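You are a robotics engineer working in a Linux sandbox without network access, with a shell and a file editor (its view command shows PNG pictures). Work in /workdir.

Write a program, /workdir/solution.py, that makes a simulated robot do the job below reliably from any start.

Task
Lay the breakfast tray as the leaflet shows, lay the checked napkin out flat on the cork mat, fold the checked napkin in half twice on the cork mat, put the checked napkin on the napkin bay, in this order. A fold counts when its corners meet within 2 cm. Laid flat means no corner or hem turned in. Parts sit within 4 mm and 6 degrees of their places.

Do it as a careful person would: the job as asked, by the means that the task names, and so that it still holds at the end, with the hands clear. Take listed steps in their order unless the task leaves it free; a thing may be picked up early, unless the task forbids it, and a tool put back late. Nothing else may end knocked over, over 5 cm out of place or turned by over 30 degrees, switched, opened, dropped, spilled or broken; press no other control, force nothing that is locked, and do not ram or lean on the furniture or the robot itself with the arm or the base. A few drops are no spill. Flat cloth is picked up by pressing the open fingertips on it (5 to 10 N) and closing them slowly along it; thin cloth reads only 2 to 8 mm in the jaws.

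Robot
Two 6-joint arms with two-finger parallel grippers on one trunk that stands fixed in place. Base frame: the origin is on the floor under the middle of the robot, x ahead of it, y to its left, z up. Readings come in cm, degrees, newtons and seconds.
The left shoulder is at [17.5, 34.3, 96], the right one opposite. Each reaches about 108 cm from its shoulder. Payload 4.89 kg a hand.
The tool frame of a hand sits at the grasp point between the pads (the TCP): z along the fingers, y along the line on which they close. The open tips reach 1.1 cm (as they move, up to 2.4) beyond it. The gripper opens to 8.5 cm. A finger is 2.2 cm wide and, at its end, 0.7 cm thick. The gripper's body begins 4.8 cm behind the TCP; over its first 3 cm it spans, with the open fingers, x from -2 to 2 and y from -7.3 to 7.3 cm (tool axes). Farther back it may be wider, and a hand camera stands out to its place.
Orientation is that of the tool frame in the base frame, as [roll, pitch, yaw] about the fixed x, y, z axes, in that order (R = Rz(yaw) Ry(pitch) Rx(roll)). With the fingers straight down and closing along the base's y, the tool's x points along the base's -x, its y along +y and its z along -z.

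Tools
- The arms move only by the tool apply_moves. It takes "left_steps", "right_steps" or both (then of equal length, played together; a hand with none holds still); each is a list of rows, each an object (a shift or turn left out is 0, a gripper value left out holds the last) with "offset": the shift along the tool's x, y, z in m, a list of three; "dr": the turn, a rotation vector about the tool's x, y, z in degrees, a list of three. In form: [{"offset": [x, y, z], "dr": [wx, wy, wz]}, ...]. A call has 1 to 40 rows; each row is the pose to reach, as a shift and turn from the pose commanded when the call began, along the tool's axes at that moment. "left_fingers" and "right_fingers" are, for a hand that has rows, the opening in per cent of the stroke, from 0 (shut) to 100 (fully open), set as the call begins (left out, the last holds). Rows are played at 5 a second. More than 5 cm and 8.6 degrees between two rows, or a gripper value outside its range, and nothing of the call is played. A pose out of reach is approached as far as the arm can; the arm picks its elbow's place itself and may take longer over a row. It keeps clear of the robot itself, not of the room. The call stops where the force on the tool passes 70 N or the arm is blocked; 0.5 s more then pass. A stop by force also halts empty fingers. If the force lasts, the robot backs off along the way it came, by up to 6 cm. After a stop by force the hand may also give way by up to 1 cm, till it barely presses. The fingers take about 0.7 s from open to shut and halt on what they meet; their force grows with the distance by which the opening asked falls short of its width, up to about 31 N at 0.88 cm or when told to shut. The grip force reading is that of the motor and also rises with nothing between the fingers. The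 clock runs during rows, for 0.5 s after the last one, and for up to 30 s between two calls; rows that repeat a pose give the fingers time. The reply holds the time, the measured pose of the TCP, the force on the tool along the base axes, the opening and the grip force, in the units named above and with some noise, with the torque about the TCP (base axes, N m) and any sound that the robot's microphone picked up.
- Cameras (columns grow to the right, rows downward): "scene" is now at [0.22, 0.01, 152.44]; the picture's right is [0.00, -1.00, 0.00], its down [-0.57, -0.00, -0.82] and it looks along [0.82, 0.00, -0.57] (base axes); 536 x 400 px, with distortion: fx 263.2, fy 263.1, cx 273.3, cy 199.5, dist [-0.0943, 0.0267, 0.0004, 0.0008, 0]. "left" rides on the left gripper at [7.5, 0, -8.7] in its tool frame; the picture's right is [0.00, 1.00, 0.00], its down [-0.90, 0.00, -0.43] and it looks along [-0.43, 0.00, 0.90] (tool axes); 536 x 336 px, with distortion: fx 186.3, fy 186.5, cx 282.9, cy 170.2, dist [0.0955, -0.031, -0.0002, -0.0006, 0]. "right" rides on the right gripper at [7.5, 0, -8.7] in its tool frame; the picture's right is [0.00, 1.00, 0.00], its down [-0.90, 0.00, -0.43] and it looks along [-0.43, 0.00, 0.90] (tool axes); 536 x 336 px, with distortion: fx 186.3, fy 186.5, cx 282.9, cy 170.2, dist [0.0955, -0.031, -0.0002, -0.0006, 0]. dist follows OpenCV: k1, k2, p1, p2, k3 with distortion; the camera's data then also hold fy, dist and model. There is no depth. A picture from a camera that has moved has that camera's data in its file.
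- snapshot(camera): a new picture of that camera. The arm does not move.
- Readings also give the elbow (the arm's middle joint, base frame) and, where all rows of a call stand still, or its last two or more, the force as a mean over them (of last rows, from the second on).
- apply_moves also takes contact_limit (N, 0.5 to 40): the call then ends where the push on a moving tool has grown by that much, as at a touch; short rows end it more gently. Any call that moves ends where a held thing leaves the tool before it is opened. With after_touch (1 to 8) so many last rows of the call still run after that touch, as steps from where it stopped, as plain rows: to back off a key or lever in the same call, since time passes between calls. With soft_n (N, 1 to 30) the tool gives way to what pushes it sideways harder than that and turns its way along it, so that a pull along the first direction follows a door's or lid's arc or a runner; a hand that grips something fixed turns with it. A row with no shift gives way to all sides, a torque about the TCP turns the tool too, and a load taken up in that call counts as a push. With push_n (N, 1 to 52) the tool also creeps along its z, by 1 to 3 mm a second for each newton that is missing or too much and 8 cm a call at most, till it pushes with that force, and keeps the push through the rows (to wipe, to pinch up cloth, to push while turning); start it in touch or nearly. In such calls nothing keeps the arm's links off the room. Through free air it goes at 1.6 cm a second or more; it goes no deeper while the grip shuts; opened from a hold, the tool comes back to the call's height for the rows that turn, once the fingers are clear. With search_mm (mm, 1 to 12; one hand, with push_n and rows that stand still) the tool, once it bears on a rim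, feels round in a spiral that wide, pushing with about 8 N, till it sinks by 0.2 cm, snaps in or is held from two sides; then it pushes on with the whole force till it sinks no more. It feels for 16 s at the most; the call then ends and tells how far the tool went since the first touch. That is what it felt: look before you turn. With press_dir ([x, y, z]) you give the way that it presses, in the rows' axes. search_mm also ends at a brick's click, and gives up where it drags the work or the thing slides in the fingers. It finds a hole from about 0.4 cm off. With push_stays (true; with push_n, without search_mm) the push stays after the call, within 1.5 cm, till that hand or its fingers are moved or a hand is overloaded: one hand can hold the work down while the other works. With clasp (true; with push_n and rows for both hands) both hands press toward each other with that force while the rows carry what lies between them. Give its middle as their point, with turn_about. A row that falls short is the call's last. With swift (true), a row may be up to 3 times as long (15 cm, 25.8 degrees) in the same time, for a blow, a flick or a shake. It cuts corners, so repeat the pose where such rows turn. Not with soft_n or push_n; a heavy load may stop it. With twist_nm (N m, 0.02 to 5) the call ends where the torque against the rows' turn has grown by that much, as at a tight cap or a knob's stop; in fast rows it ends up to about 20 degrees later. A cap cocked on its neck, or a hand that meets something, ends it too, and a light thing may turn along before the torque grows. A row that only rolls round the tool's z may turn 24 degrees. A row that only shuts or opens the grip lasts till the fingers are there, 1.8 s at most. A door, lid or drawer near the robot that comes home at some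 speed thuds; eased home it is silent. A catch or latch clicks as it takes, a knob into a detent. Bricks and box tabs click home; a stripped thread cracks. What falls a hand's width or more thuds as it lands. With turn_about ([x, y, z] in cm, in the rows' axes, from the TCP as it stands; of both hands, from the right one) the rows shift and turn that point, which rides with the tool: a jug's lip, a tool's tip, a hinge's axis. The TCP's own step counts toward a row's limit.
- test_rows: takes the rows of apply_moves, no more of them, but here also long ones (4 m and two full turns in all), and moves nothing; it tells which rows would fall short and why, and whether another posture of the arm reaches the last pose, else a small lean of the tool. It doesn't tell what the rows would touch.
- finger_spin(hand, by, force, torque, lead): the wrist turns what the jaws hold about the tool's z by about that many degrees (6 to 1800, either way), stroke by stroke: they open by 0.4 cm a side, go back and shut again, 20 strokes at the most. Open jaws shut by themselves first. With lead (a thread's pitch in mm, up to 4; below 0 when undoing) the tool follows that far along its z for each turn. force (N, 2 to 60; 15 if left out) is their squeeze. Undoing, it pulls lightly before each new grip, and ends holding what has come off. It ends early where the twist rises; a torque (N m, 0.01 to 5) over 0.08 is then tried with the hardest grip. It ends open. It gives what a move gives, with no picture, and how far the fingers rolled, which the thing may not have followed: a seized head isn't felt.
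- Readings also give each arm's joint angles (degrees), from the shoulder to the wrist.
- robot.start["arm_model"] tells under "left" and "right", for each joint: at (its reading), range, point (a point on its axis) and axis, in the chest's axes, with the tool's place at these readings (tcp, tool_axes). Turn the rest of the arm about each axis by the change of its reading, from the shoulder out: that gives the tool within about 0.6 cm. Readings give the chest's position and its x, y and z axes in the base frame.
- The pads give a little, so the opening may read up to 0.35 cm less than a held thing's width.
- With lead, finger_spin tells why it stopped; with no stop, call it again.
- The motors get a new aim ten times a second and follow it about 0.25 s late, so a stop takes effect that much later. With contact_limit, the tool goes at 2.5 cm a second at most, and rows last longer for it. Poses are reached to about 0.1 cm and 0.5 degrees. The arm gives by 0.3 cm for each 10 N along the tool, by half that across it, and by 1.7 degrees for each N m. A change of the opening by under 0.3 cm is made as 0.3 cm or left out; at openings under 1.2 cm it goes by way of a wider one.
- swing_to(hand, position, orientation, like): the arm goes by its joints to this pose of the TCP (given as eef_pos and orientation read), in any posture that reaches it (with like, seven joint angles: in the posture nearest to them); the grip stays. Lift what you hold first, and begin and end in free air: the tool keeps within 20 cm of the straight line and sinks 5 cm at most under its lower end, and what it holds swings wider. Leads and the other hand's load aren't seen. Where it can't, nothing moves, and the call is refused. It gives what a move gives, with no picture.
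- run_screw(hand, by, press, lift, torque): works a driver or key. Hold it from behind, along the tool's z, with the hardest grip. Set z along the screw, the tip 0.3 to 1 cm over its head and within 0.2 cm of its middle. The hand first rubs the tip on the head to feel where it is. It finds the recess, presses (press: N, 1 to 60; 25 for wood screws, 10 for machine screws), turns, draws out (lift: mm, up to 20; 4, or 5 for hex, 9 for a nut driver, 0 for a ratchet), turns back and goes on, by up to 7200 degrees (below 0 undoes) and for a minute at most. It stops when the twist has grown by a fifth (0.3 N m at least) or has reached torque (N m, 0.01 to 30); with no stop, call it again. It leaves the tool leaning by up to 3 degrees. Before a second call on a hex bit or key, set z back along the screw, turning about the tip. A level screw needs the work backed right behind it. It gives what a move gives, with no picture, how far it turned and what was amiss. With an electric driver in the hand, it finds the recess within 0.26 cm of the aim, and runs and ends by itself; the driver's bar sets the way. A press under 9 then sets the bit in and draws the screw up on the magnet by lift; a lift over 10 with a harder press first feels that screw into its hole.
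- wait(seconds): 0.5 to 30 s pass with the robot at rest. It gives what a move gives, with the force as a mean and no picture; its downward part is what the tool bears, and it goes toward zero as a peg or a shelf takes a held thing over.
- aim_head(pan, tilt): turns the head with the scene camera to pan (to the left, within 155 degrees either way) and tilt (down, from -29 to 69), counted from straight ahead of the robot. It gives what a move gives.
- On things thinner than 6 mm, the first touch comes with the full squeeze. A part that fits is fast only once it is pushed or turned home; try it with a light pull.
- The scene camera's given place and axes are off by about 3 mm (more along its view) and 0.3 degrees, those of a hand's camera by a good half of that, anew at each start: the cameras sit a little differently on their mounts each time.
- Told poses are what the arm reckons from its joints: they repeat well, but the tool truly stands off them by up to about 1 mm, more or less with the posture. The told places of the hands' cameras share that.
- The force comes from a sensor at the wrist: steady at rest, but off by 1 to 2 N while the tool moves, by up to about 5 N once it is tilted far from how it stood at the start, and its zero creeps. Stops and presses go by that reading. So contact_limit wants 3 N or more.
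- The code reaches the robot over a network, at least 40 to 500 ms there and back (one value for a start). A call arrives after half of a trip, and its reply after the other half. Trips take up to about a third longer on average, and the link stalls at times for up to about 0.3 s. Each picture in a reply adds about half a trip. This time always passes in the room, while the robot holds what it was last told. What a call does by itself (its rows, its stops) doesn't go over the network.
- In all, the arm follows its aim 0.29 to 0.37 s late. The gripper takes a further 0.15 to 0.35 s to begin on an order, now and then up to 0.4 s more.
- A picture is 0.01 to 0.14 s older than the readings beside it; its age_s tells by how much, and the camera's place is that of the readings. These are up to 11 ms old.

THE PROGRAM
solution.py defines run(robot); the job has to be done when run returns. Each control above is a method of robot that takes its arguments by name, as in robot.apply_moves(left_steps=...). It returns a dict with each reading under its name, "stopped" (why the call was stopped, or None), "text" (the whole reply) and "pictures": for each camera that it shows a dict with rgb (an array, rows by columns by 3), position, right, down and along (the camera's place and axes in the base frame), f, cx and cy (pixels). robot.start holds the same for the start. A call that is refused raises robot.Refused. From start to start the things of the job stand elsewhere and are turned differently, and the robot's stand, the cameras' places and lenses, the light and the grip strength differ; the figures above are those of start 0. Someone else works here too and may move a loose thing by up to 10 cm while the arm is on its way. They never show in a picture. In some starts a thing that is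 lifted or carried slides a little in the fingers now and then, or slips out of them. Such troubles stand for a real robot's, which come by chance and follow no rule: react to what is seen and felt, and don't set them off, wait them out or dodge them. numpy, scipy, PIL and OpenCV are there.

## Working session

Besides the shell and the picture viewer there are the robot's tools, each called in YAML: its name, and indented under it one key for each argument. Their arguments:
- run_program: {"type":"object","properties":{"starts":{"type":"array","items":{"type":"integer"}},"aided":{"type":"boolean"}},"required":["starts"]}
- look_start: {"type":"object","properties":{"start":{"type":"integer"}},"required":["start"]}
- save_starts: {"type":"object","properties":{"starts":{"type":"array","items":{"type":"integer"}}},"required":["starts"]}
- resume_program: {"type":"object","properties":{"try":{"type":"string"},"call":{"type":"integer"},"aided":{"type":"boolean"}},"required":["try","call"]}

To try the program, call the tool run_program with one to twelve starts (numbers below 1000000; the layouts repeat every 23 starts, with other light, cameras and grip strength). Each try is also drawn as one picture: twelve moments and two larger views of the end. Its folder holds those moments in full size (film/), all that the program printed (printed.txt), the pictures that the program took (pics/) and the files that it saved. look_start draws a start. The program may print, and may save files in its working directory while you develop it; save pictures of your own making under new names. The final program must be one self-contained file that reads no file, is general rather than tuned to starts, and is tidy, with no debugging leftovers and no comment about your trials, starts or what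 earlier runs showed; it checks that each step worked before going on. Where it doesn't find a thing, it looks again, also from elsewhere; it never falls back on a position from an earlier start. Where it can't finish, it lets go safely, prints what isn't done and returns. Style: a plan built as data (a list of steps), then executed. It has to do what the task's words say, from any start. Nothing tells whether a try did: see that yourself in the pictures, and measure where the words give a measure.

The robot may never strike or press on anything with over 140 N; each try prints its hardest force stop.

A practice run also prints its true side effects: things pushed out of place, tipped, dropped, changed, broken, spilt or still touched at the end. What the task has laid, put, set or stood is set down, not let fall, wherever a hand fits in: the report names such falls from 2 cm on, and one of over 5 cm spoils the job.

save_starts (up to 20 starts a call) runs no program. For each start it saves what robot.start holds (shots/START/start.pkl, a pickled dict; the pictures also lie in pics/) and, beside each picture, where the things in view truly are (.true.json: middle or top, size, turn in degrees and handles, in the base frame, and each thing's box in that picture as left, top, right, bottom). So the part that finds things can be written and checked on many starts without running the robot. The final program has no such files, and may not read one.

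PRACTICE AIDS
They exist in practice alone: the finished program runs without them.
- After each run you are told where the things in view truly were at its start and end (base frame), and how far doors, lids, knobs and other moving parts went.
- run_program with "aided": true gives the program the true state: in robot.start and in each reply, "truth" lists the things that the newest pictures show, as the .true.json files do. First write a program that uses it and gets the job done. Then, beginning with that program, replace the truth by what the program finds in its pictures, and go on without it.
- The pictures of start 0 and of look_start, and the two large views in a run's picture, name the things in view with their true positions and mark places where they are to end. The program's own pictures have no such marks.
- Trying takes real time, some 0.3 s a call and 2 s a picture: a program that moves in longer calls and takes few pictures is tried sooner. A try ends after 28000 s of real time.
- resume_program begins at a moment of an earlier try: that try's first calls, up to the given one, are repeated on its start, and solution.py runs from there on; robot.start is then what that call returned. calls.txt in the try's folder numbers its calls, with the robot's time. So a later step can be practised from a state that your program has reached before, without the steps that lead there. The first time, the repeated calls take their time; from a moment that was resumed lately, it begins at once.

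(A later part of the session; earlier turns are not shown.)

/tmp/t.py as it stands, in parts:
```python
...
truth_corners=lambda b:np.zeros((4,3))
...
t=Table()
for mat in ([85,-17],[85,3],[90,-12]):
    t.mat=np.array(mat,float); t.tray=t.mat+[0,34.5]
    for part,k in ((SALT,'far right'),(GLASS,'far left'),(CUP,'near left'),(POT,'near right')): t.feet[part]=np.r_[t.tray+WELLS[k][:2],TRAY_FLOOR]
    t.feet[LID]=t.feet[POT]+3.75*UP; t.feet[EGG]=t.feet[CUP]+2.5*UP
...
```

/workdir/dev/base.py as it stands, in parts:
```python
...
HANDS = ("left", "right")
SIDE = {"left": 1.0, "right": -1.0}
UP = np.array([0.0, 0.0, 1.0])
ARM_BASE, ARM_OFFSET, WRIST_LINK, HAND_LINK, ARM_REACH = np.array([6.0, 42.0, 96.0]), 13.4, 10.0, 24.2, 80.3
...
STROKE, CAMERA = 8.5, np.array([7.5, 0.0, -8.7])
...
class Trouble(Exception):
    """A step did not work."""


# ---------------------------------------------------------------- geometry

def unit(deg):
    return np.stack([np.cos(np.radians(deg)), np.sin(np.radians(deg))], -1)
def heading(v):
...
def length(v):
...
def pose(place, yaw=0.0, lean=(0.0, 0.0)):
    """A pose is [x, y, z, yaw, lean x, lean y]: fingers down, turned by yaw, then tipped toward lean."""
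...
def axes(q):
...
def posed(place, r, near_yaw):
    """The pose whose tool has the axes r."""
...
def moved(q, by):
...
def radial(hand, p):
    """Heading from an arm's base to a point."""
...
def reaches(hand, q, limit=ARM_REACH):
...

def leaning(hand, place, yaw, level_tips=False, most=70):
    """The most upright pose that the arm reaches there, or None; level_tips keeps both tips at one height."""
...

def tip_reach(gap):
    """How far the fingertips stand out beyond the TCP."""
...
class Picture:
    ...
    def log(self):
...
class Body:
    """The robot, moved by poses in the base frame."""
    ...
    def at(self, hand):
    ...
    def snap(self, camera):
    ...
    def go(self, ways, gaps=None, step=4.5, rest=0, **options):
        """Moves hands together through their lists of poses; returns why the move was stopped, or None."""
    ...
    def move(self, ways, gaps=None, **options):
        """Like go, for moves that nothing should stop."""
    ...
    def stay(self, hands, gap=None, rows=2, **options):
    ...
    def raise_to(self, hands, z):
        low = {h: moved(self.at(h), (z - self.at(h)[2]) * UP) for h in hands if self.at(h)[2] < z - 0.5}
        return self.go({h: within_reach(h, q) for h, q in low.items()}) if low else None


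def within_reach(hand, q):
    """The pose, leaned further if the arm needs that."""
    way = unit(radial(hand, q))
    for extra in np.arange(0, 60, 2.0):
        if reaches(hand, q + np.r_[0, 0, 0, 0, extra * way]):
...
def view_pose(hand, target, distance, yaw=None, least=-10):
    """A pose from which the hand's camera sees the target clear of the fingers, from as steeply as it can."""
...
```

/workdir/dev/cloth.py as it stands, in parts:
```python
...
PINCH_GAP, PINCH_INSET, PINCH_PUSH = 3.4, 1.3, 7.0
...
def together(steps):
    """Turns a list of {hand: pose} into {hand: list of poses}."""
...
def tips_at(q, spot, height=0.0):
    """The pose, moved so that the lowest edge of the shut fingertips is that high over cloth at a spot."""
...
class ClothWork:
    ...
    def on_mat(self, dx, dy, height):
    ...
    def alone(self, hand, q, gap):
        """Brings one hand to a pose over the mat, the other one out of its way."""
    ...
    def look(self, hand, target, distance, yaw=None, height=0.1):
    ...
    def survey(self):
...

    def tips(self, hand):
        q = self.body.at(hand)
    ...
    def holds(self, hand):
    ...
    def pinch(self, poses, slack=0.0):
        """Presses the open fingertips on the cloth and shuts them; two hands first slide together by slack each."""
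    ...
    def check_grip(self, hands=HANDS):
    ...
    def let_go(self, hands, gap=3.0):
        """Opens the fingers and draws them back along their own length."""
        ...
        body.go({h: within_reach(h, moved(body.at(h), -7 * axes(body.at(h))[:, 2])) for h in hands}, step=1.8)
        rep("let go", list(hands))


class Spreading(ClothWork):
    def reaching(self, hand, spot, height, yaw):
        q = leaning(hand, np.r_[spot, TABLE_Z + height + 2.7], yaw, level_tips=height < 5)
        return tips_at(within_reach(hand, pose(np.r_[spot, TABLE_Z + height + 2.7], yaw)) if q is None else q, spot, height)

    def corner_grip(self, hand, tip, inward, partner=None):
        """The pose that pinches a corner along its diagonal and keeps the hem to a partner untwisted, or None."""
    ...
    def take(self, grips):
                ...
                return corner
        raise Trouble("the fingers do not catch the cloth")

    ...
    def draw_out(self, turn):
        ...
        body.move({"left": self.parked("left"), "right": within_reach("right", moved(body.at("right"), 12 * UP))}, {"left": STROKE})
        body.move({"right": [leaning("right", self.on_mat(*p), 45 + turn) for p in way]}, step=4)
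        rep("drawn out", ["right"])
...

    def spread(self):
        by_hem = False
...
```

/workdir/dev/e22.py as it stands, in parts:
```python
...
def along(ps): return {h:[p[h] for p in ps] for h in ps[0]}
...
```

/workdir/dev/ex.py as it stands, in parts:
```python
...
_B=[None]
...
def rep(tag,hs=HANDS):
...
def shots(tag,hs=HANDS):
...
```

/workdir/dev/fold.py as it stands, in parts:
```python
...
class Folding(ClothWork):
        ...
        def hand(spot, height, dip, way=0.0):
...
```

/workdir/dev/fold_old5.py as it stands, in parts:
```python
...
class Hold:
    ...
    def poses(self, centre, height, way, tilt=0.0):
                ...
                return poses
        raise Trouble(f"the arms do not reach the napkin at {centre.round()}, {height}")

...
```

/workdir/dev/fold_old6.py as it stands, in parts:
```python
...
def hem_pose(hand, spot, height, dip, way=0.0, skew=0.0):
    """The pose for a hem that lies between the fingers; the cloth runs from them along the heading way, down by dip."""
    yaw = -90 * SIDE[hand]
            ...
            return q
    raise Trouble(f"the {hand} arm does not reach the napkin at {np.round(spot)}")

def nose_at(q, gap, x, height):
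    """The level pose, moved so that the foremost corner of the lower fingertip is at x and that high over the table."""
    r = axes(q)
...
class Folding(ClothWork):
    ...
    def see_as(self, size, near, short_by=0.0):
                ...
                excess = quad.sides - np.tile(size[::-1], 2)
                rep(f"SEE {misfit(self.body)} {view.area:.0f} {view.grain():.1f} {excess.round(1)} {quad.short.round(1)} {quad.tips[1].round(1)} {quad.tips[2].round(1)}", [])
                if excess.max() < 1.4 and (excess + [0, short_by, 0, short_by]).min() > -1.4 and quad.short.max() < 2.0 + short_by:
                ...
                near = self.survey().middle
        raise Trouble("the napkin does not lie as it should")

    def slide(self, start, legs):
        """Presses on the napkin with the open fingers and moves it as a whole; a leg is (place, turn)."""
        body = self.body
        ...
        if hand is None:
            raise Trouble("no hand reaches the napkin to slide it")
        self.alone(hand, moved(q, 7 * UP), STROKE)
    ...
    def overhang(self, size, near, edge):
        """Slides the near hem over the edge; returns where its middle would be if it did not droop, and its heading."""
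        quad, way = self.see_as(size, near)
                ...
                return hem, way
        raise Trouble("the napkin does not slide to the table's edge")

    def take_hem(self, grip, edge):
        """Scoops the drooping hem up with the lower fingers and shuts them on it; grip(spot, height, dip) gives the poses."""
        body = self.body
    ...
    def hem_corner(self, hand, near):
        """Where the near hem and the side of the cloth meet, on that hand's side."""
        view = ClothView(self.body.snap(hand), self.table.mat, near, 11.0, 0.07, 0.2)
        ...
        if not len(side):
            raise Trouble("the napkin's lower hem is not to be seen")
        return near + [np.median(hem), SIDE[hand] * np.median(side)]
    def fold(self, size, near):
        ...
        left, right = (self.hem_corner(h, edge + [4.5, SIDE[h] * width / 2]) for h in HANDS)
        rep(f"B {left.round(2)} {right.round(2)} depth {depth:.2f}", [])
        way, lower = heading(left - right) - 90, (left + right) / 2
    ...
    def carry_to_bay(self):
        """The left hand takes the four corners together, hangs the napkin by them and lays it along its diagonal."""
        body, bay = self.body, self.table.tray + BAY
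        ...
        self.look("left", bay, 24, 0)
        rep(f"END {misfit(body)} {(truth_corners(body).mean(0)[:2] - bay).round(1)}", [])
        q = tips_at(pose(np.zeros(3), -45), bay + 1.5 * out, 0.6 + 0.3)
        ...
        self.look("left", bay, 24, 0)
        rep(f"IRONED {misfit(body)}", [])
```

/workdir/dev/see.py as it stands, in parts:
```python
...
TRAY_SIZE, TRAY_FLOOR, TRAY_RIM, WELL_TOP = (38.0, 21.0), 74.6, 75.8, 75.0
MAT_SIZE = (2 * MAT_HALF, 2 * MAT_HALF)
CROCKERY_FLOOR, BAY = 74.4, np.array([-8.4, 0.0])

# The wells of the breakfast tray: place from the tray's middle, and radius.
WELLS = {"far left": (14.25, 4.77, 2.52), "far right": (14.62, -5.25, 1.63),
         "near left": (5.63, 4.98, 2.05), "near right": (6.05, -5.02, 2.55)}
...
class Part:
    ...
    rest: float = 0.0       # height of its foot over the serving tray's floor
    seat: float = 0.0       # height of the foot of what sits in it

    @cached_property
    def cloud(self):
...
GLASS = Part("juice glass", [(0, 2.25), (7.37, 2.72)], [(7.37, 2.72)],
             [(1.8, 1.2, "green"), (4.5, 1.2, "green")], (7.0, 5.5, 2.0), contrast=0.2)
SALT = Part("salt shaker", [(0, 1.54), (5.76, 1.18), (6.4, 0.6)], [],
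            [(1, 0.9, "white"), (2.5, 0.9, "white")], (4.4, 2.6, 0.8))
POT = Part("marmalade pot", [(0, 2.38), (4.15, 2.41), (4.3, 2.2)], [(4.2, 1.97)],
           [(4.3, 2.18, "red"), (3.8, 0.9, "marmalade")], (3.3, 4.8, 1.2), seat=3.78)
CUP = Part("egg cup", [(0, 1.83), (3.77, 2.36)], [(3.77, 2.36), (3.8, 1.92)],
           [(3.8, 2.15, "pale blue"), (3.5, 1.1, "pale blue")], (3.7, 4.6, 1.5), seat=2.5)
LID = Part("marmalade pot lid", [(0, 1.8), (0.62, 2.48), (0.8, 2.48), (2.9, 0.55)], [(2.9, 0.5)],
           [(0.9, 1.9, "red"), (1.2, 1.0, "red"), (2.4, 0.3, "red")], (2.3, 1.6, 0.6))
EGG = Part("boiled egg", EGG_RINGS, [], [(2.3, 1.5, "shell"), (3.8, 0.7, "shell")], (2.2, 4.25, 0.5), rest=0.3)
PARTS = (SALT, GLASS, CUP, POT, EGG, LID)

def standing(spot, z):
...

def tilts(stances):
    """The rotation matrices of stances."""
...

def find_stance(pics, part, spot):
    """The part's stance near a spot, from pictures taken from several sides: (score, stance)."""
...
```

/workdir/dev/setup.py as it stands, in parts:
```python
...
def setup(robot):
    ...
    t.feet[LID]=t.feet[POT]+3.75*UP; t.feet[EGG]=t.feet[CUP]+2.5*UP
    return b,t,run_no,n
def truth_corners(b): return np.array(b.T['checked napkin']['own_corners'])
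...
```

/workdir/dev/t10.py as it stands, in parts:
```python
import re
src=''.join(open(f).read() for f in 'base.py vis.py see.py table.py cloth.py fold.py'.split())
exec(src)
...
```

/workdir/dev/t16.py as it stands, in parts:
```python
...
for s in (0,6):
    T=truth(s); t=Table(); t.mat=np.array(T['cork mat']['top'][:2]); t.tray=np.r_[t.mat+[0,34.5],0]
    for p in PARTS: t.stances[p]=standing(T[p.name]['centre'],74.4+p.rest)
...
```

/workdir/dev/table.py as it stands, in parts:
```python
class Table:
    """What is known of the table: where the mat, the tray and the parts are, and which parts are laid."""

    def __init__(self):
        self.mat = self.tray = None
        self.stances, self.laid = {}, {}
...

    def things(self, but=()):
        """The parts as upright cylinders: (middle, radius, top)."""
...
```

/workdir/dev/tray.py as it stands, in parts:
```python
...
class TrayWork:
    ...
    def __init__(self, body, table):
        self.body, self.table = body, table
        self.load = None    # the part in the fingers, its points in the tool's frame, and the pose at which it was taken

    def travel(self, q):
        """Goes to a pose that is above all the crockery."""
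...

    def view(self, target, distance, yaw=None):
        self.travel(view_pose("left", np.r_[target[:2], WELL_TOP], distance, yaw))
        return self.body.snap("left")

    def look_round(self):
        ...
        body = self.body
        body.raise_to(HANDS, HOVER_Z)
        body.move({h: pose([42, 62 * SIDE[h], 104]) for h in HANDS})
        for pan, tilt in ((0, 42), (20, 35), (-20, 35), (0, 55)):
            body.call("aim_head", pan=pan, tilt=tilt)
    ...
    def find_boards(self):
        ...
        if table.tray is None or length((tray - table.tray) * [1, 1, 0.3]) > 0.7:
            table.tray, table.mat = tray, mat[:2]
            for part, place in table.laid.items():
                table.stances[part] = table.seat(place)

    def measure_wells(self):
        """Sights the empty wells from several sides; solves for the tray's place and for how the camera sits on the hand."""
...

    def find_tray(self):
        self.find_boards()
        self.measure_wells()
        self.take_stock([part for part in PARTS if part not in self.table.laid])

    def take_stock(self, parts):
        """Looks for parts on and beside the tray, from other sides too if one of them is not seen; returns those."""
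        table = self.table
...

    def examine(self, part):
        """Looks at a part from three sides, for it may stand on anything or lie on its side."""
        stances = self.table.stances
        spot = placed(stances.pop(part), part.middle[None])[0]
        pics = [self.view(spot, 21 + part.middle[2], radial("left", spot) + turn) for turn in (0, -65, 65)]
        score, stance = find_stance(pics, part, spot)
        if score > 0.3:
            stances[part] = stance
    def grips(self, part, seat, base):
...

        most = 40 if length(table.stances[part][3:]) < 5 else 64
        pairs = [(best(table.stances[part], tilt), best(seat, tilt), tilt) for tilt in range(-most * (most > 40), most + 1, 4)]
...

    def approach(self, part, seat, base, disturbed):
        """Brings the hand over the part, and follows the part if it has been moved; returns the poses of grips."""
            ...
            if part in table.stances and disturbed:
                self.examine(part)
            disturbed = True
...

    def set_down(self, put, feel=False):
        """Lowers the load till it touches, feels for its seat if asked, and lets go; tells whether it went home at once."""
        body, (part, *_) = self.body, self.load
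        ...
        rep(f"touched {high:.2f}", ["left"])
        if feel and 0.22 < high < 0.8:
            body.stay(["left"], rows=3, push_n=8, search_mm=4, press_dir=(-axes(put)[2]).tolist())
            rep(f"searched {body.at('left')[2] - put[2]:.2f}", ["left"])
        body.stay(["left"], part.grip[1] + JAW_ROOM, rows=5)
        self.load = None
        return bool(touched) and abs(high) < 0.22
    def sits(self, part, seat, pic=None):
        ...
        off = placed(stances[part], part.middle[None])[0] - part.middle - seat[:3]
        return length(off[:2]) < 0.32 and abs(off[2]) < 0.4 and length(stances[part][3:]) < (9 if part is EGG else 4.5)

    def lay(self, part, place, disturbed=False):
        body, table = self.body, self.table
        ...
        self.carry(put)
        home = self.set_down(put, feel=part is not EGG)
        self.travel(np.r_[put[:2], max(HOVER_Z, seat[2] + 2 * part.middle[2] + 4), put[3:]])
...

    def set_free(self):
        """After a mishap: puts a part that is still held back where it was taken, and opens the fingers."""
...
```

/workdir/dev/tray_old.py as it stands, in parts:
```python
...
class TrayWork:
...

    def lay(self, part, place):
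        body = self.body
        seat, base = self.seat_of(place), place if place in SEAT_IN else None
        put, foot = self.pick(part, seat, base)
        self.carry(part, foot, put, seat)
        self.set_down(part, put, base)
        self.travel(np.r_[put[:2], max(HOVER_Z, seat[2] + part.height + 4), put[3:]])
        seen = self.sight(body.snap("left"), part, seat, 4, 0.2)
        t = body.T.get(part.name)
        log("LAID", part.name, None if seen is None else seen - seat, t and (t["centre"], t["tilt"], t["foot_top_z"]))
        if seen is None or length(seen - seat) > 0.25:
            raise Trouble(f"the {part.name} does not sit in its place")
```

```bash
cd /workdir/dev; cp tray.py tray_old2.py; cp see.py see_old2.py; python3 - <<'EOF'
import re
s=open('see.py').read()
a=s.index('def find_stance')
s=s[:a]+'''def find_stance(pics, part, near):
    """The part's stance, from pictures taken from several sides; it has been, or should be, about near: (score, stance)."""
    spot = placed(near, part.middle[None])[0]
    level = [likely_stances(part, spot, False)[0], standing(spot, spot[2] - part.middle[2])]
    guesses = [max((find_part(pic, part, stance, 4) for stance in level), key=lambda f: f[0])[1] for pic in pics]
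    upright = max((fit_stance(pics, part, guess, 0) for guess in guesses), key=lambda f: f[0])
    lying = sorted((find_part(pics[0], part, s, 4) for s in likely_stances(part, spot, True)[1:]), key=lambda f: -f[0])
    fits = [fit_stance(pics, part, guess, 9) for guess in guesses + [upright[1]] + [stance for _, stance in lying[:3]]]
    tilted = max((f for f in fits if length(f[1][3:]) < 120), key=lambda f: f[0], default=upright)
    log("  stance", part.name, upright[0], upright[1], tilted[0], tilted[1], _B[0].T.get(part.name, {}).get("centre"), _B[0].T.get(part.name, {}).get("tilt"))
    return tilted if length(tilted[1][3:]) > LEVEL and tilted[0] > upright[0] + part.doubt else upright
'''
s=s.replace('''    seat: float = 0.0       # height of the foot of what sits in it
''','''    seat: float = 0.0       # height of the foot of what sits in it
    doubt: float = 0.003    # how much better a tilted fit has to be than an upright one
''')
s=s.replace("(2.2, 4.25, 0.5), rest=0.3)","(2.2, 4.25, 0.5),\n           rest=0.3, doubt=0.045)")
s=s.replace('''CROCKERY_FLOOR, BAY = 74.4, np.array([-8.4, 0.0])''','''CROCKERY_FLOOR, BAY = 74.4, np.array([-8.4, 0.0])
LEVEL = 5.0     # a part that is tilted less than this counts as upright''')
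open('see.py','w').write(s)

s=open('table.py').read()
s=s.replace('''    def things(self, but=()):''','''    def move_tray(self, tray):
        """Notes the tray's place; what is laid goes along."""
        self.tray = tray
        for part, place in self.laid.items():
            self.stances[part] = self.seat(place)

    def things(self, but=()):''')
open('table.py','w').write(s)

s=open('tray.py').read()
s=s.replace('''    def view(self, target, distance, yaw=None):
        self.travel(view_pose("left", np.r_[target[:2], WELL_TOP], distance, yaw))
        return self.body.snap("left")
''','''    def view(self, target, distance, yaw):
        """A picture of the target from the heading yaw, or from nearer to the arm's side if it does not reach round."""
        yaws = np.linspace(yaw, radial("left", target), 8)
        poses = [view_pose("left", np.r_[target[:2], WELL_TOP], distance, y) for y in yaws]
        self.travel(next((q for q in poses if reaches("left", q) and q[2] > HOVER_Z - 2), poses[-1]))
        return self.body.snap("left")
''')
s=s.replace('''            table.tray, table.mat = tray, mat[:2]
            for part, place in table.laid.items():
                table.stances[part] = table.seat(place)
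''','''            table.mat = mat[:2]
            table.move_tray(tray)
''')
a=s.index('    def measure_wells'); b=s.index('    def find_tray')
s=s[:a]+'''    def sight_well(self, pic, name):
        """A point on a well's axis, and its weight: the middle of its rim or of the part in it; None if not seen."""
        table = self.table
        for part, place in table.laid.items():
            if place == name:
                score, stance = find_part(pic, part, table.seat(name), 1.6)
                return (stance[:3] + part.middle if score > SURE else None), 0.4
        return find_well(pic, table.on_tray(WELLS[name]), WELLS[name][2]), 1.0

    def measure_wells(self):
        """Sights the wells from several sides; solves for the tray's place and for how the camera sits on the hand."""
        body, table = self.body, self.table
        middle, sightings = table.on_tray(np.mean(list(WELLS.values()), 0)), []
        for distance, turn in ((30, 0), (21, -50), (21, 50), (21, 0)):
            pic = self.view(middle, distance, radial("left", middle) + turn)
            r = axes(body.at("left"))
            for name, well in WELLS.items():
                seen, weight = self.sight_well(pic, name)
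                if seen is not None:
                    ray = seen - pic.pos
                    onto = np.eye(3) - np.outer(ray, UP) / ray[2]
                    sightings.append((well, seen, onto @ np.hstack([r, np.cross(r.T, ray).T]), weight * 20 / length(ray)))
        if len(sightings) < 3:
            table.tray = None
            raise Trouble("the tray's wells are not to be seen")
        loose = np.repeat([0.17, np.radians(0.2)], 3) * (0.2 if body.mount_error["left"].any() else 1)

        def misfit(x):
            off = [((seen + effect @ x[:6])[:2] - table.on_tray(well, table.tray + x[6:])) * weight
                   for well, seen, effect, weight in sightings]
            return np.r_[np.ravel(off) / 0.05, x[:6] / loose, x[6:] / [0.5, 0.5, 1.0]]

        fit = optimize.least_squares(misfit, np.zeros(9), loss="soft_l1")
        body.mount_error["left"] += fit.x[:6]
        table.move_tray(table.tray + fit.x[6:])
        log("mount", body.mount_error["left"][:3], np.degrees(body.mount_error["left"][3:]), len(sightings), "rms", np.std(fit.fun[:-9]) * 0.05, "tray", table.tray)

'''+s[b:]
s=s.replace('''        spot = placed(stances.pop(part), part.middle[None])[0]
        pics = [self.view(spot, 21 + part.middle[2], radial("left", spot) + turn) for turn in (0, -65, 65)]
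        score, stance = find_stance(pics, part, spot)
''','''        near = stances.pop(part)
        spot = placed(near, part.middle[None])[0]
        pics = [self.view(spot, 21 + part.middle[2], radial("left", spot) + turn) for turn in (0, -65, 65)]
        score, stance = find_stance(pics, part, near)
''')
s=s.replace('''def set_down(self, put, feel=False):
        """Lowers the load till it touches, feels for its seat if asked, and lets go; tells whether it went home at once."""''','''def set_down(self, put):
        """Lowers the load till it touches, and lets go; tells whether it touched at the expected height."""''')
a=s.index('        if feel and'); b=s.index('        body.stay(["left"], part.grip[1] + JAW_ROOM, rows=5)\n        self.load = None')
s=s[:a]+s[b:]
s=s.replace("self.set_down(put, feel=part is not EGG)","self.set_down(put)")
s=s.replace('''        return length(off[:2]) < 0.32 and abs(off[2]) < 0.4 and length(stances[part][3:]) < (9 if part is EGG else 4.5)''',
'''        return length(off[:2]) < 0.8 and abs(off[2]) < (0.8 if part is EGG else 0.4) and not stances[part][3:].any()''')
s=s.replace("most = 40 if length(table.stances[part][3:]) < 5 else 64","most = 64 if table.stances[part][3:].any() else 40")
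open('tray.py','w').write(s)
EOF
grep -n "not stances\[part\]\[3:\]" tray.py; sed -n '/def fit_stance/,/return score/p' see.py
```

```text
255:        return length(off[:2]) < 0.8 and abs(off[2]) < (0.8 if part is EGG else 0.4) and not stances[part][3:].any()
def fit_stance(pics, part, stance, tilt):
    """Varies place, height and (by about that much) tilt till the part fits all the pictures best: (score, stance)."""
    rng, spread = np.random.default_rng(0), np.diag([0.5, 0.5, 0.5, tilt, tilt]) ** 2
    for blur in (0.25, 0.2, 0.2, 0.15, 0.15, 0.1, 0.1, 0, 0, 0, 0, 0):
        changes = np.vstack([np.zeros(5), rng.multivariate_normal(np.zeros(5), spread, 400)])
        tries = stance + changes
        tries[:, :3] += (tilts(stance) - tilts(tries)) @ part.middle
        score = np.mean([match(pic, part, stance, tries, blur) for pic in pics], 0)
        best = np.argsort(-score)[:25]
        stance, spread = tries[best[:8]].mean(0), 0.15 * spread + changes[best].T @ changes[best] / len(best)
    return score.max(), stance
```

```bash
cd /workdir/dev; python3 - <<'EOF'
s=open('see.py').read()
s=s.replace('''def find_stance(pics, part, near):
    """The part's stance, from pictures taken from several sides; it has been, or should be, about near: (score, stance)."""
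    spot = placed(near, part.middle[None])[0]
    level = [likely_stances(part, spot, False)[0], standing(spot, spot[2] - part.middle[2])]
''','''def find_stance(pics, part, spot, seat):
    """The part's stance near a spot, on a tray or as high as its seat, from pictures of several sides: (score, stance)."""
    level = [likely_stances(part, spot, False)[0], standing(spot, seat[2])]
''')
s=s.replace('''    return tilted if length(tilted[1][3:]) > LEVEL and tilted[0] > upright[0] + part.doubt else upright''','''    return upright if is_upright(tilted[1]) or tilted[0] < upright[0] + part.doubt else tilted''')
s=s.replace('''
LEVEL = 5.0     # a part that is tilted less than this counts as upright''','')
s=s.replace('''def tilts(stances):''','''def is_upright(stance):
    return length(stance[3:]) < 5


def tilts(stances):''')
open('see.py','w').write(s)

s=open('table.py').read()
s=s.replace('''            self.stances[part] = self.seat(place)
''','''            if length(self.stances[part] - self.seat(place)) > 0.25:
                self.stances[part] = self.seat(place)
''')
open('table.py','w').write(s)

s=open('tray.py').read()
s=s.replace("not stances[part][3:].any()","is_upright(stances[part])")
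s=s.replace("most = 64 if table.stances[part][3:].any() else 40","most = 40 if is_upright(table.stances[part]) else 64")
s=s.replace('''    def examine(self, part):''','''    def examine(self, part, seat):''')
s=s.replace('''        near = stances.pop(part)
        spot = placed(near, part.middle[None])[0]
''','''        spot = placed(stances.pop(part), part.middle[None])[0]
''')
s=s.replace("find_stance(pics, part, near)","find_stance(pics, part, spot, seat)")
s=s.replace("self.examine(part)","self.examine(part, seat)")
s=s.replace("self.take_stock([part for part in PARTS if part not in self.table.laid])","self.take_stock([part for part in PARTS if part not in self.table.stances])")
s=s.replace('''        self.load = None    # the part in the fingers, its points in the tool's frame, and the pose at which it was taken
''','''        self.load = None    # the part in the fingers, its points in the tool's frame, and the pose at which it was taken
        self.disturbed = False
''')
s=s.replace('''    def approach(self, part, seat, base, disturbed):''','''    def approach(self, part, seat, base):''')
s=s.replace('''        table = self.table
        for _ in range(5):
            if part not in table.stances:
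                self.take_stock([part])
            if part in table.stances and disturbed:
                self.examine(part, seat)
            disturbed = True
''','''        table = self.table
        for again in range(5):
            if part not in table.stances:
                self.take_stock([part])
            if part in table.stances and (again or self.disturbed or not is_upright(table.stances[part])):
                self.examine(part, seat)
''')
a=s.index("    def lay(self"); b=s.index("    def set_free")
s=s[:a]+'''    def lay(self, part, place):
        body, table = self.body, self.table
        if self.disturbed:
            self.find_tray()
        seat = table.seat(place)
        take, put = self.approach(part, seat, place)
        put = moved(put, -axes(put) @ self.pick(part, take))
        self.carry(put)
        home = self.set_down(put)
        self.travel(np.r_[put[:2], max(HOVER_Z, seat[2] + 2 * part.middle[2] + 4), put[3:]])
        if not self.sits(part, seat, body.snap("left") if home else None):
            raise Trouble(f"the {part.name} does not sit in its place")
        table.laid[part] = place
        self.disturbed = length((table.stances[part] - seat)[:2]) > 0.3

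'''+s[b:]
s=s.replace('''        self.load = None
        body.stay(["left"], min(STROKE''','''        self.load, self.disturbed = None, True
        body.stay(["left"], min(STROKE''')
s=s.replace('''        """Looks for parts on and beside the tray, from other sides too if one of them is not seen; returns those."""''','''        """Looks for parts on and beside the tray, from other sides too if one of them is not seen."""''')
open('tray.py','w').write(s)

# ---- cloth
s=open('cloth.py').read()
s=s.replace('''        body.move({"right": [leaning("right", self.on_mat(*p), 45 + turn) for p in way]}, step=4)''','''        places = [self.on_mat(*p) for p in way]
        body.move({"right": [within_reach("right", pose(p, max(45 + turn, radial("right", p) - 160))) for p in places]}, step=4)''')
# share reaching / set_free
a=s.index("    def reaching(self"); b=s.index("    def corner_grip")
reaching=s[a:b]; s=s[:a]+s[b:]
a=s.index("    def set_free(self"); b=s.index("    def spread(self")
free=s[a:b]; s=s[:a]+s[b:]
s=s.replace("    def tips(self, hand):",reaching+"    def tips(self, hand):")
s=s.replace('''        rep("let go", list(hands))

''','''        rep("let go", list(hands))

'''+free,1)
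s=s.replace('''class Spreading(ClothWork):
''','''class Spreading(ClothWork):
    """The napkin is hung up by two neighbouring corners and drawn onto the mat; turned-in tips are combed out."""

''')
open('cloth.py','w').write(s)

s=open('base.py').read()
s=s.replace('''    """A step did not work."""
''','''    """A step did not work."""


class Undone(Trouble):
    """What an earlier step should have left is not there."""
''')
s=s.replace('''def leaning(hand, place, yaw, level_tips=False, most=70):''','''def leaning(hand, place, yaw, level_tips, most=70):''')
open('base.py','w').write(s)
EOF
cat > fold.py <<'EOF'


# ---------------------------------------------------------------- folding the napkin

TABLE_EDGE = -22.8      # from the mat's middle
LINE_GRIP, HEM_GRIP = 13.3, 5.5     # each hand's distance from the cloth's middle, for the first and the second fold
OVERHANG, LEVEL_DIP, SCOOP_GAP = 2.3, 10.0, 4.6
SHEET, STRIP, SQUARE = np.array([[31.1, 31.1], [15.7, 31.1], [15.9, 15.7]])


def line_poses(centre, height, way=0.0, tilt=0.0):
    """Both hands on a line across the heading way; they lean that way by tilt, or more if the arms need it."""
    for lean in np.arange(tilt, 50, 2.0):
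        poses = {h: tips_at(pose(np.zeros(3), way - 90 * SIDE[h], lean * unit(way)),
                            centre + SIDE[h] * LINE_GRIP * unit(way + 90), height) for h in HANDS}
        if all(reaches(h, q, ARM_REACH - 0.3) for h, q in poses.items()):
            return poses
    raise Trouble(f"the arms do not reach the napkin at {centre.round()}")


def hem_pose(hand, spot, height, dip, way=0.0, skew=0.0):
    """The pose for a hem that lies between the fingers; the cloth runs from them along the heading way, down by dip."""
    yaw = -90 * SIDE[hand]
    for d in dip + np.arange(50.0) * np.sign(33 - dip):
        r = Rot.from_euler("ZYZ", [way, d, skew], degrees=True).as_matrix() @ axes(pose(np.zeros(3), yaw, (90, 0)))
        q = posed(np.r_[spot, TABLE_Z + height] - tip_reach(0) * r[:, 2], r, yaw + way)
        if reaches(hand, q):
            return q
    raise Trouble(f"the {hand} arm does not reach the napkin at {np.round(spot)}")


def hem_poses(centre, height, dip, way=0.0):
    return {h: hem_pose(h, centre + SIDE[h] * HEM_GRIP * unit(way + 90), height, dip, way, -12 * SIDE[h]) for h in HANDS}


def nose_at(q, gap, x, height):
    """The level pose, moved so that the foremost corner of the lower fingertip is at x and that high over the table."""
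    r = axes(q)
    nose = r @ [1.1 * np.sign(r[0, 0]), -gap / 2 * np.sign(r[2, 1]), tip_reach(gap)]
    return np.r_[x - nose[0], q[1], TABLE_Z + height - nose[2], q[3:]]


class Folding(ClothWork):
    """A single layer is pinched off the mat. Several layers are taken by their faces where they overhang the table's edge."""

    def edge_at(self, y, room):
        """The place on the table's edge that is nearest to y, but no farther than room from the mat's middle."""
        mat = self.table.mat
        return np.array([mat[0] + TABLE_EDGE, np.clip(y, mat[1] - room, mat[1] + room)])

    def see_as(self, size, near, short_by=0.0):
        """A view of the napkin; it has to lie as a rectangle of that size, less what may overhang."""
        for again in (False, True):
            near = self.survey().middle if again else near
            view = self.look("left", near, 12 + size.max(), 0, 0.14 * SHEET.prod() / size.prod())
            if view.area > 0.6 * size.prod():
                quad = view.quad()
                excess = quad.sides - np.tile(size[::-1], 2)
                rep(f"SEE {misfit(self.body)} {view.area:.0f} {view.grain():.1f} {excess.round(1)} {quad.short.round(1)} {quad.tips[1].round(1)} {quad.tips[2].round(1)}", [])
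                if excess.max() < 1.6 and (excess + [0, short_by, 0, short_by]).min() > -1.6 and quad.short.max() < 2.4 + short_by:
                    return view
        raise Undone("the napkin does not lie as it should")

    def take_line(self, middle, way):
        """Pinches the cloth at two points of the line of checks that runs through middle, across the heading way."""
        body, empty = self.body, HANDS
        body.raise_to(HANDS, TABLE_Z + 11)
        body.move({h: within_reach(h, moved(q, [-4, 10 * SIDE[h], 0])) for h, q in line_poses(middle, 11, way).items()})
        for _ in range(3):
            body.move({h: line_poses(middle, 6, way)[h] for h in empty}, {h: STROKE for h in empty}, rest=2)
            poses = {}
            for h in empty:
                spot = middle + SIDE[h] * (LINE_GRIP - 1) * unit(way + 90)
                shift = ClothView(body.snap(h), self.table.mat, spot, 12, 0.07).on_line(spot, way, 4) - spot
                log("line", spot, shift)
                poses[h] = moved(line_poses(middle, 0, way)[h], shift)
            self.pinch(poses)
            empty = [h for h in HANDS if not self.holds(h)]
            if not empty:
                return
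        raise Trouble("the fingers do not catch the cloth")

    def fold_once(self):
        """Lifts the napkin by its middle line, hangs it in front of the table, and draws it back on over the edge."""
        body, view = self.body, self.see_as(SHEET, self.table.mat - [4, 2])
        way, edge, hang = view.grain(), self.edge_at(-8, 4), (NAPKIN - PINCH_GAP) / 2
        middle, front = view.on_line(view.on_line(view.middle, way, 12), way + 90, 12), edge - [4.2, 0]
        self.take_line(middle, way)
        body.move(together([line_poses(middle, z, way) for z in (3, 9)] + [
            line_poses(middle + s * (front - middle), hang + z, way * (1 - s)) for s, z in ((0.1, 1), (0.4, 3), (0.7, 3), (1, 3))]), step=3)
        body.move(line_poses(front, hang - 6), step=3, rest=2)
        self.check_grip()
        body.move(together([line_poses(edge + [s, 0], z, 0, tilt) for s, z, tilt in
                            ((1.3, hang - 7, -10), (8.3, 3, -25), (hang + 2.8, 1.0, -35))]), step=2, rest=1)
        rep("laid")
        body.stay(HANDS, 2.2, rows=4)
        body.go({h: within_reach(h, moved(body.at(h), [4, 0, 5.5])) for h in HANDS}, step=1.8)
        self.table.napkin = edge + [10, 0]

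    def slide(self, start, legs):
        """Presses on the napkin with the open fingers and moves it as a whole; a leg is (place, turn)."""
        body = self.body
        q = tips_at(pose(np.zeros(3)), start)
        shifts = [np.r_[place - start, 0, turn, 0, 0] for place, turn in legs]
        hand = next((h for h in HANDS if all(reaches(h, moved(q + shift, 7 * UP)) for shift in [0] + shifts)), None)
        if hand is None:
            raise Undone("no hand reaches the napkin to slide it")
        self.alone(hand, moved(q, 7 * UP), STROKE)
        body.move({hand: moved(q, -0.8 * UP)}, step=2, rest=1)
        body.stay([hand], rows=4, push_n=5)
        body.move({hand: [body.at(hand) + shift for shift in shifts]}, step=1.2, rest=1, push_n=5)
        body.move({hand: moved(body.at(hand), 6 * UP)})

    def turn_strip(self):
        """Slides the strip round, so that one of its ends points to the table's edge."""
        view = self.see_as(STRIP, self.table.napkin)
        rep("STRIP", [])
        start, end = view.quad().middle, self.edge_at(0, 12) + [NAPKIN / 2 + 2, 0]
        self.slide(start, [(np.array([end[0], start[1]]), 0), (end, -90 - view.grain())])
        self.table.napkin = end

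    def overhang(self, size, edge):
        """Slides the near hem over the edge; returns where its middle would be if it did not droop, and its heading."""
        goal = edge - [OVERHANG, 0]
        for slid in range(5):
            view = self.see_as(size, self.table.napkin, OVERHANG + 1.5)
            quad, way = view.quad(), view.grain()
            if quad.tips[1:3, 0].min() > edge[0] + 0.3:
                self.depth = (size[0] + quad.sides[1::2].mean()) / 2
            hem = quad.tips[[0, 3]].mean(0) - self.depth * unit(way)
            log("hem", hem - goal, way)
            if abs(hem[0] - goal[0]) + size[1] / 2 * abs(unit(way)[1]) < 0.5 + 0.1 * slid and abs(hem[1] - goal[1]) < 2:
                return hem, way
            self.slide(hem + 7 * unit(way), [(goal + [7, 0] + 0.06 * (goal - hem), -way)])
            self.table.napkin = goal + [size[0] / 2, 0]
        raise Undone("the napkin does not slide to the table's edge")

    def take_hem(self, grip, edge):
        """Scoops the drooping hem up with the lower fingers and shuts them on it; grip(spot, height, dip) gives the poses."""
        body = self.body
        hands = list(grip(edge, 0, LEVEL_DIP))

        def noses(back, height, dip=LEVEL_DIP, gap=SCOOP_GAP):
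            return {h: nose_at(q, gap, edge[0] - back, height) for h, q in grip(edge - [back + 1, 0], height + 1, dip).items()}

        body.move(together([grip(edge, 15, 55), noses(3.5, 5, 30), noses(3.5, -1, 18), noses(2.8, -2.4), noses(0.9, -2.4)]),
                  {h: SCOOP_GAP for h in hands}, rest=1)
        before = {h: body.at(h) for h in hands}
        touched = body.go(noses(-0.6, -2.4), step=0.15, contact_limit=3.5)
        nearer = 0.9 - np.mean([body.at(h)[0] - before[h][0] for h in hands])
        rep(f"at face {nearer:.2f} {bool(touched)}", hands)
        edge = edge - [nearer * bool(touched), 0]
        body.move(together([noses(0.35, -2.4), noses(0.35, -1.8), noses(0.6, -1.2), noses(0.8, -0.2), noses(0.3, -0.1)]), step=0.5, rest=1)
        rep("scooped", hands)
        body.move(noses(0.3, 0.5, gap=0), {h: 0 for h in hands}, step=0.3, rest=2)
        shots("taken", hands)
        self.check_grip(hands)

    def hem_corner(self, hand, near):
        """Where the near hem and the side of the cloth meet, on that hand's side."""
        view = ClothView(self.body.snap(hand), self.table.mat, near, 11.0, 0.07, 0.2)
        x, y = ((view.outline(view.cloth) - near) * [1, SIDE[hand]]).T if view.area else np.zeros((2, 0))
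        hem = x[(x < 4.5) & (y < -2) & (y > -6.5)]
        side = y[(np.abs(x - np.median(hem) - 3) < 1.5) & (y > -4)] if len(hem) else []
        if not len(side):
            raise Trouble("the napkin's lower hem is not to be seen")
        return near + [np.median(hem), SIDE[hand] * np.median(side)]

    def fold_again(self):
        """Takes the strip's near end, draws the other end onto the mat over the edge, and brings the first back over it."""
        body, edge = self.body, self.edge_at(0, 12)
        hem, askew = self.overhang(STRIP[::-1], edge)
        edge[1] = hem[1]

        def follow(points, step, origin=edge, way=0.0):
            body.move(together([hem_poses(origin + s * unit(way), z, dip, way) for s, z, dip in points]), step=step, rest=2)
            self.check_grip()

        ready = hem_poses(edge, 15, 55)
        body.move({"left": ready["left"], "right": moved(ready["right"], [0, -14, 0])})
        self.take_hem(hem_poses, edge)
        depth = np.mean([(body.at(h)[:3] + tip_reach(0) * axes(body.at(h))[:, 2])[0] for h in HANDS]) - hem[0]
        follow([(0, 4, 25), (1, 14, 60), (0, 27, 90), (-4, 31, 90), (-4, 23, 90)], 3.5)
        follow([(3, 22, 90), (12, 19, 90), (22.5, 17, 90), (21.5, 12.5, 80), (15.5, 7.5, 60)], 2.3)
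        left, right = (self.hem_corner(h, edge + [4.5, SIDE[h] * STRIP[0] / 2]) for h in HANDS)
        rep(f"B {left.round(2)} {right.round(2)} depth {depth:.2f}", [])
        way, lower = heading(left - right) - 90, (left + right) / 2
        follow([(4, 3.5, 45), (0, 1.6, 35)], 1.5, lower + depth * unit(way), way - askew)
        rep("laid")
        self.let_go(HANDS, 1.8)
        self.table.napkin = lower + [NAPKIN / 4, 0]

    def carry_to_bay(self):
        """The left hand takes the four corners together, hangs the napkin by them and lays it along its diagonal."""
        body, bay, edge = self.body, self.table.on_tray(BAY), self.edge_at(min(-4, self.table.mat[1] + 8), 12)
        rep("SQUARE", [])
        hem, _ = self.overhang(SQUARE, edge)
        edge[1] = hem[1] + SQUARE[1] / 2 - 2.0

        def hand(spot, height, dip, way=0.0):
            return {"left": hem_pose("left", spot, height, dip, way, -way)}

        self.take_hem(hand, edge)
        end, out = bay + (SQUARE / 2 - 2.0) * [-1, 1], unit(-45)
        body.move(together([hand(edge, 4, 25, -20), hand(edge + [5, -3], 14, 60, -45), hand(edge + [10, -2], 22.5, 85, -45),
                            hand(end + 20 * out, 22.5, 85, -45)]), step=2.5, rest=3)
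        self.check_grip(["left"])
        body.move(together([hand(end + 16 * out, 15, 75, -45), hand(end + 7 * out, 6, 58, -35), hand(end, *self.last_pose)]), step=2, rest=1)
        shots("in bay", ["left"])
        self.let_go(["left"], 1.8)
        self.look("left", bay, 24, 0)
        rep(f"END {misfit(body)} {(truth_corners(body).mean(0)[:2] - bay).round(1)}", [])
        q = tips_at(pose(np.zeros(3), -45), bay + 1.5 * out, 0.6 + 0.3)
        body.move({"left": [moved(q, 5 * UP), q]}, {"left": 0}, step=2.5, rest=2)
        body.move({"left": moved(q, -9.5 * out)}, step=1.0, rest=1)
        rep("stroked", ["left"])
        body.move({"left": moved(body.at("left"), 6 * UP)})
        self.look("left", bay, 24, 0)
        rep(f"IRONED {misfit(body)}", [])
EOF
python3 - <<'EOF'
s=open('/workdir/dev/table.py').read()
s=s.replace("self.mat = self.tray = None","self.mat = self.tray = self.napkin = None")
s=s.replace("where the mat, the tray and the parts are,","where the mat, the tray, the napkin and the parts are,")
open('/workdir/dev/table.py','w').write(s)
s=open('/workdir/dev/setup.py').read()
s=s.replace("t.tray=t.mat+[0,34.5]","t.tray=np.r_[t.mat+[0,34.5],0]")
a=s.index("    for part,k in"); b=s.index("    return b,t,run_no,n")
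s=s[:a]+"    for part,k in ((SALT,'far right'),(GLASS,'far left'),(CUP,'near left'),(POT,'near right'),(LID,POT),(EGG,CUP)): t.stances[part]=t.seat(k); t.laid[part]=k\n"+s[b:]
open('/workdir/dev/setup.py','w').write(s)
EOF
sed -n '/^class ClothWork/,/^class Spreading/p' cloth.py | head -5; cat /tmp/t.py | head -50
```

```text
class ClothWork:
    """What all the work with the napkin shares."""

    def __init__(self, body, table):
        self.body, self.table = body, table
import os,time
os.environ['MODS']='base vis see table cloth fold'
exec(open('/workdir/dev/ut.py').read())
src=open('/workdir/dev/e33.py').read()
exec(src[src.index('class Dry('):src.index('def run')])
log=rep=shots=lambda *a:None
misfit=lambda b:''
truth_corners=lambda b:np.zeros((4,3))
class R: 
    T={}
    def at(s,h): return pose([60,30*SIDE[h],95])
t=Table()
for mat in ([85,-17],[85,3],[90,-12]):
    t.mat=np.array(mat,float); t.tray=t.mat+[0,34.5]
    for part,k in ((SALT,'far right'),(GLASS,'far left'),(CUP,'near left'),(POT,'near right')): t.feet[part]=np.r_[t.tray+WELLS[k][:2],TRAY_FLOOR]
    t.feet[LID]=t.feet[POT]+3.75*UP; t.feet[EGG]=t.feet[CUP]+2.5*UP
    d=Dry(R()); w=DryFold(d,t); w.fold_once(); w.fold_again(); w.carry_to_bay()
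    print(mat,[(h,s[h].round()) for s in d.rec for h in HANDS if not reaches(h,s[h])])
    s=Spreading(d,t)
    for dx,dy in ((12.5,13.5),(12.5,-18),(-19,13.5),(-19,-18),(14.4,13),(14.4,-19)):
        t0=time.time(); print(dx,dy,s.comb(1.3,t.mat+[dx,dy],-np.sign([dx,dy])/2**.5),{h:d.q[h][3:].round().tolist() for h in HANDS if d.q[h][2]<90},round(time.time()-t0,2))
```

```bash
cd /workdir/dev; python3 - <<'EOF'
s=open('fold.py').read()
s=s.replace("        goal = edge - [OVERHANG, 0]\n","        goal, depth = edge - [OVERHANG, 0], size[0]\n").replace("self.depth","depth")
open('fold.py','w').write(s)
EOF
cat > plan.py <<'EOF'


# ---------------------------------------------------------------- the plan

@dataclass(eq=False)
class Step:
    what: str
    worker: type
    action: callable
    args: tuple = ()
    tries: int = 3              # in a row
    back_to: "Step" = None      # where to go on if the step's work is undone, or its tries are used up


LEAFLET = [(SALT, "far right"), (GLASS, "far left"), (POT, "near right"), (CUP, "near left"), (LID, POT), (EGG, CUP)]
SPREAD = Step("lay the napkin out flat", Spreading, Spreading.spread, tries=2)
PLAN = [
    Step("find the tray, the mat and the parts", TrayWork, TrayWork.find_tray),
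    *(Step(f"lay the {part.name} on the tray", TrayWork, TrayWork.lay, (part, place), tries=6) for part, place in LEAFLET),
    SPREAD,
    Step("fold the napkin in half", Folding, Folding.fold_once, back_to=SPREAD),
    Step("turn the folded napkin", Folding, Folding.turn_strip, back_to=SPREAD),
    Step("fold the napkin in half again", Folding, Folding.fold_again, back_to=SPREAD),
    Step("look where the tray stands", TrayWork, TrayWork.find_boards),
    Step("put the napkin on the napkin bay", Folding, Folding.carry_to_bay, back_to=SPREAD),
]
FRESH_STARTS = 3


def attempt(what, action, *args):
    """Runs an action; returns what went wrong, or None."""
    try:
        action(*args)
    except Exception as mishap:
        print(f"{what}: {mishap}")
        log("TROUBLE", what, str(mishap) if isinstance(mishap, Trouble) else traceback.format_exc())
        return mishap


def run(robot):
    body, table = Body(robot), Table()
    workers = {kind: kind(body, table) for kind in (TrayWork, Spreading, Folding)}
    dev_setup(body, table, workers)
    index = failures = restarts = 0
    index = dev_first(index)
    while index < len(PLAN):
        step = PLAN[index]
        mishap = attempt(step.what, step.action, workers[step.worker], *step.args)
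        if mishap is None:
            rep(f"DONE {step.what}", [])
            index, failures = index + 1, 0
            continue
        attempt("let go", workers[step.worker].set_free)
        failures += 1
        if isinstance(mishap, Undone) or failures == step.tries:
            if step.back_to is None or restarts == FRESH_STARTS:
                break
            index, failures, restarts = PLAN.index(step.back_to), 0, restarts + 1
    attempt("clear the hands", body.park)
    print("Not done: " + "; ".join(step.what for step in PLAN[index:]) if index < len(PLAN) else "The job is done.")
EOF
cat > dv.py <<'EOF'

import os,re
RUN_NO,START_NO=map(int,re.search(r'(\d+)_start(\d+)',os.getcwd()).groups())
def truth_corners(b): return np.array(b.T['checked napkin']['own_corners']) if 'checked napkin' in b.T else np.zeros((4,3))
def misfit(b):
    c=truth_corners(b); d=c[:,None]-c[None]
    return f"planar {length(d[...,:2]).max():.1f} 3d {length(d).max():.1f}"
def dev_first(i): return i
def dev_setup(b,t,w):
    global FRESH_STARTS
    FRESH_STARTS=1
    w[Folding].last_pose=[(2.1,42,-5),(2.0,62,-20)][START_NO%2]
EOF
python3 - <<'EOF'
s=open('/workdir/dev/base.py').read()
s=s.replace('''        return self.go({h: within_reach(h, q) for h, q in low.items()}) if low else None
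''','''        return self.go({h: within_reach(h, q) for h, q in low.items()}) if low else None

    def park(self):
        """Takes both hands up and away from the table."""
        self.raise_to(HANDS, 92)
        self.move({h: pose([42, 62 * SIDE[h], 104]) for h in HANDS})
''')
open('/workdir/dev/base.py','w').write(s)
s=open('/workdir/dev/tray.py').read()
s=s.replace('''        body.raise_to(HANDS, HOVER_Z)
        body.move({h: pose([42, 62 * SIDE[h], 104]) for h in HANDS})
''','''        body.park()
''')
open('/workdir/dev/tray.py','w').write(s)
EOF
sed -n '/class Dry(/,/def run/p' e33.py; cat ut.py | head -30
```

```text
class Dry(Body):
    def __init__(s,real): s.q={h:real.at(h) for h in HANDS}; s.rec=[]; s.last={}; s.T=real.T
    def at(s,h): return s.q[h].copy()
    def gap(s,h): return 0.2
    def snap(s,h): return None
    def stay(s,*a,**k): pass
    def go(s,ways,gaps=None,**k):
        ways={h:np.atleast_2d(w) for h,w in ways.items()}
        for leg in range(max(len(w) for w in ways.values())):
            for h,w in ways.items(): s.q[h]=w[min(leg,len(w)-1)]
            if not s.rec or max(length(s.q[h]-s.rec[-1][h]) for h in HANDS)>2.5: s.rec.append(dict(s.q))
class DryFold(Folding):
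    last_pose=(2.1,42,-5)
    def look(s,hand,target,distance,yaw=None,height=0): s.alone(hand, view_pose(hand, np.r_[target, TABLE_Z], distance, yaw), STROKE)
    def see_as(s,size,near,short_by=0):
        s.look('left',near,12+size.max(),0)
        return Quad(near+size/2*np.array([[1,1],[-1,1],[-1,-1],[1,-1]]),np.zeros((3,2)),0),0.0
    def hem_corner(s,h,near): return near+[0.5,1]
def run(robot):
import sys,json,pickle,glob,os
sys.path.insert(0,'/workdir/dev')
for _m in os.environ.get('MODS','base vis see').split(): exec(compile(open(f'/workdir/dev/{_m}.py').read(),_m,'exec'))
def load(f,hands=()):
    f=f[:-4] if f.endswith('.png') else f
    d=json.load(open(f+'.json')); d['rgb']=cv2.imread(f+'.png')[:,:,::-1].copy()
    return Picture(d,hands)
def truth(s):
    T={}
    for c in ['scene','left','right']:
        for t in json.load(open(f'/workdir/shots/{s%23}/pics/000_{c}.true.json'))['things']: T[t['name']]=t
    return T
def ortho(p,x0,x1,y0,y1,z,res):
    xs=np.arange(x1,x0,-res);ys=np.arange(y1,y0,-res)
    X,Y=np.meshgrid(xs,ys,indexing='ij')
    px=p.project(np.stack([X,Y,np.full_like(X,z)],-1)).astype(np.float32)
    return cv2.remap(p.rgb,px[...,0],px[...,1],cv2.INTER_CUBIC)
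def save(f,im): cv2.imwrite(f,im[:,:,::-1] if im.ndim==3 else im)
def tile(ims,cols):
    H=max(i.shape[0] for i in ims);W=max(i.shape[1] for i in ims)
    ims=[cv2.copyMakeBorder(i,0,H-i.shape[0],0,W-i.shape[1],0) for i in ims]
    while len(ims)%cols: ims.append(np.zeros_like(ims[0]))
    return np.vstack([np.hstack(ims[k:k+cols]) for k in range(0,len(ims),cols)])
def label(im,t):
    im=np.ascontiguousarray(im)
    cv2.putText(im,str(t),(3,14),0,0.5,(0,0,0),3);cv2.putText(im,str(t),(3,14),0,0.5,(255,255,0),1);return im

def runpics(d,cams=('left','right')):
    """pictures of a run with their logged truth"""
    fs=[f for f in sorted(glob.glob(d+'/pics/*.png')) if '/000_' not in f]
```

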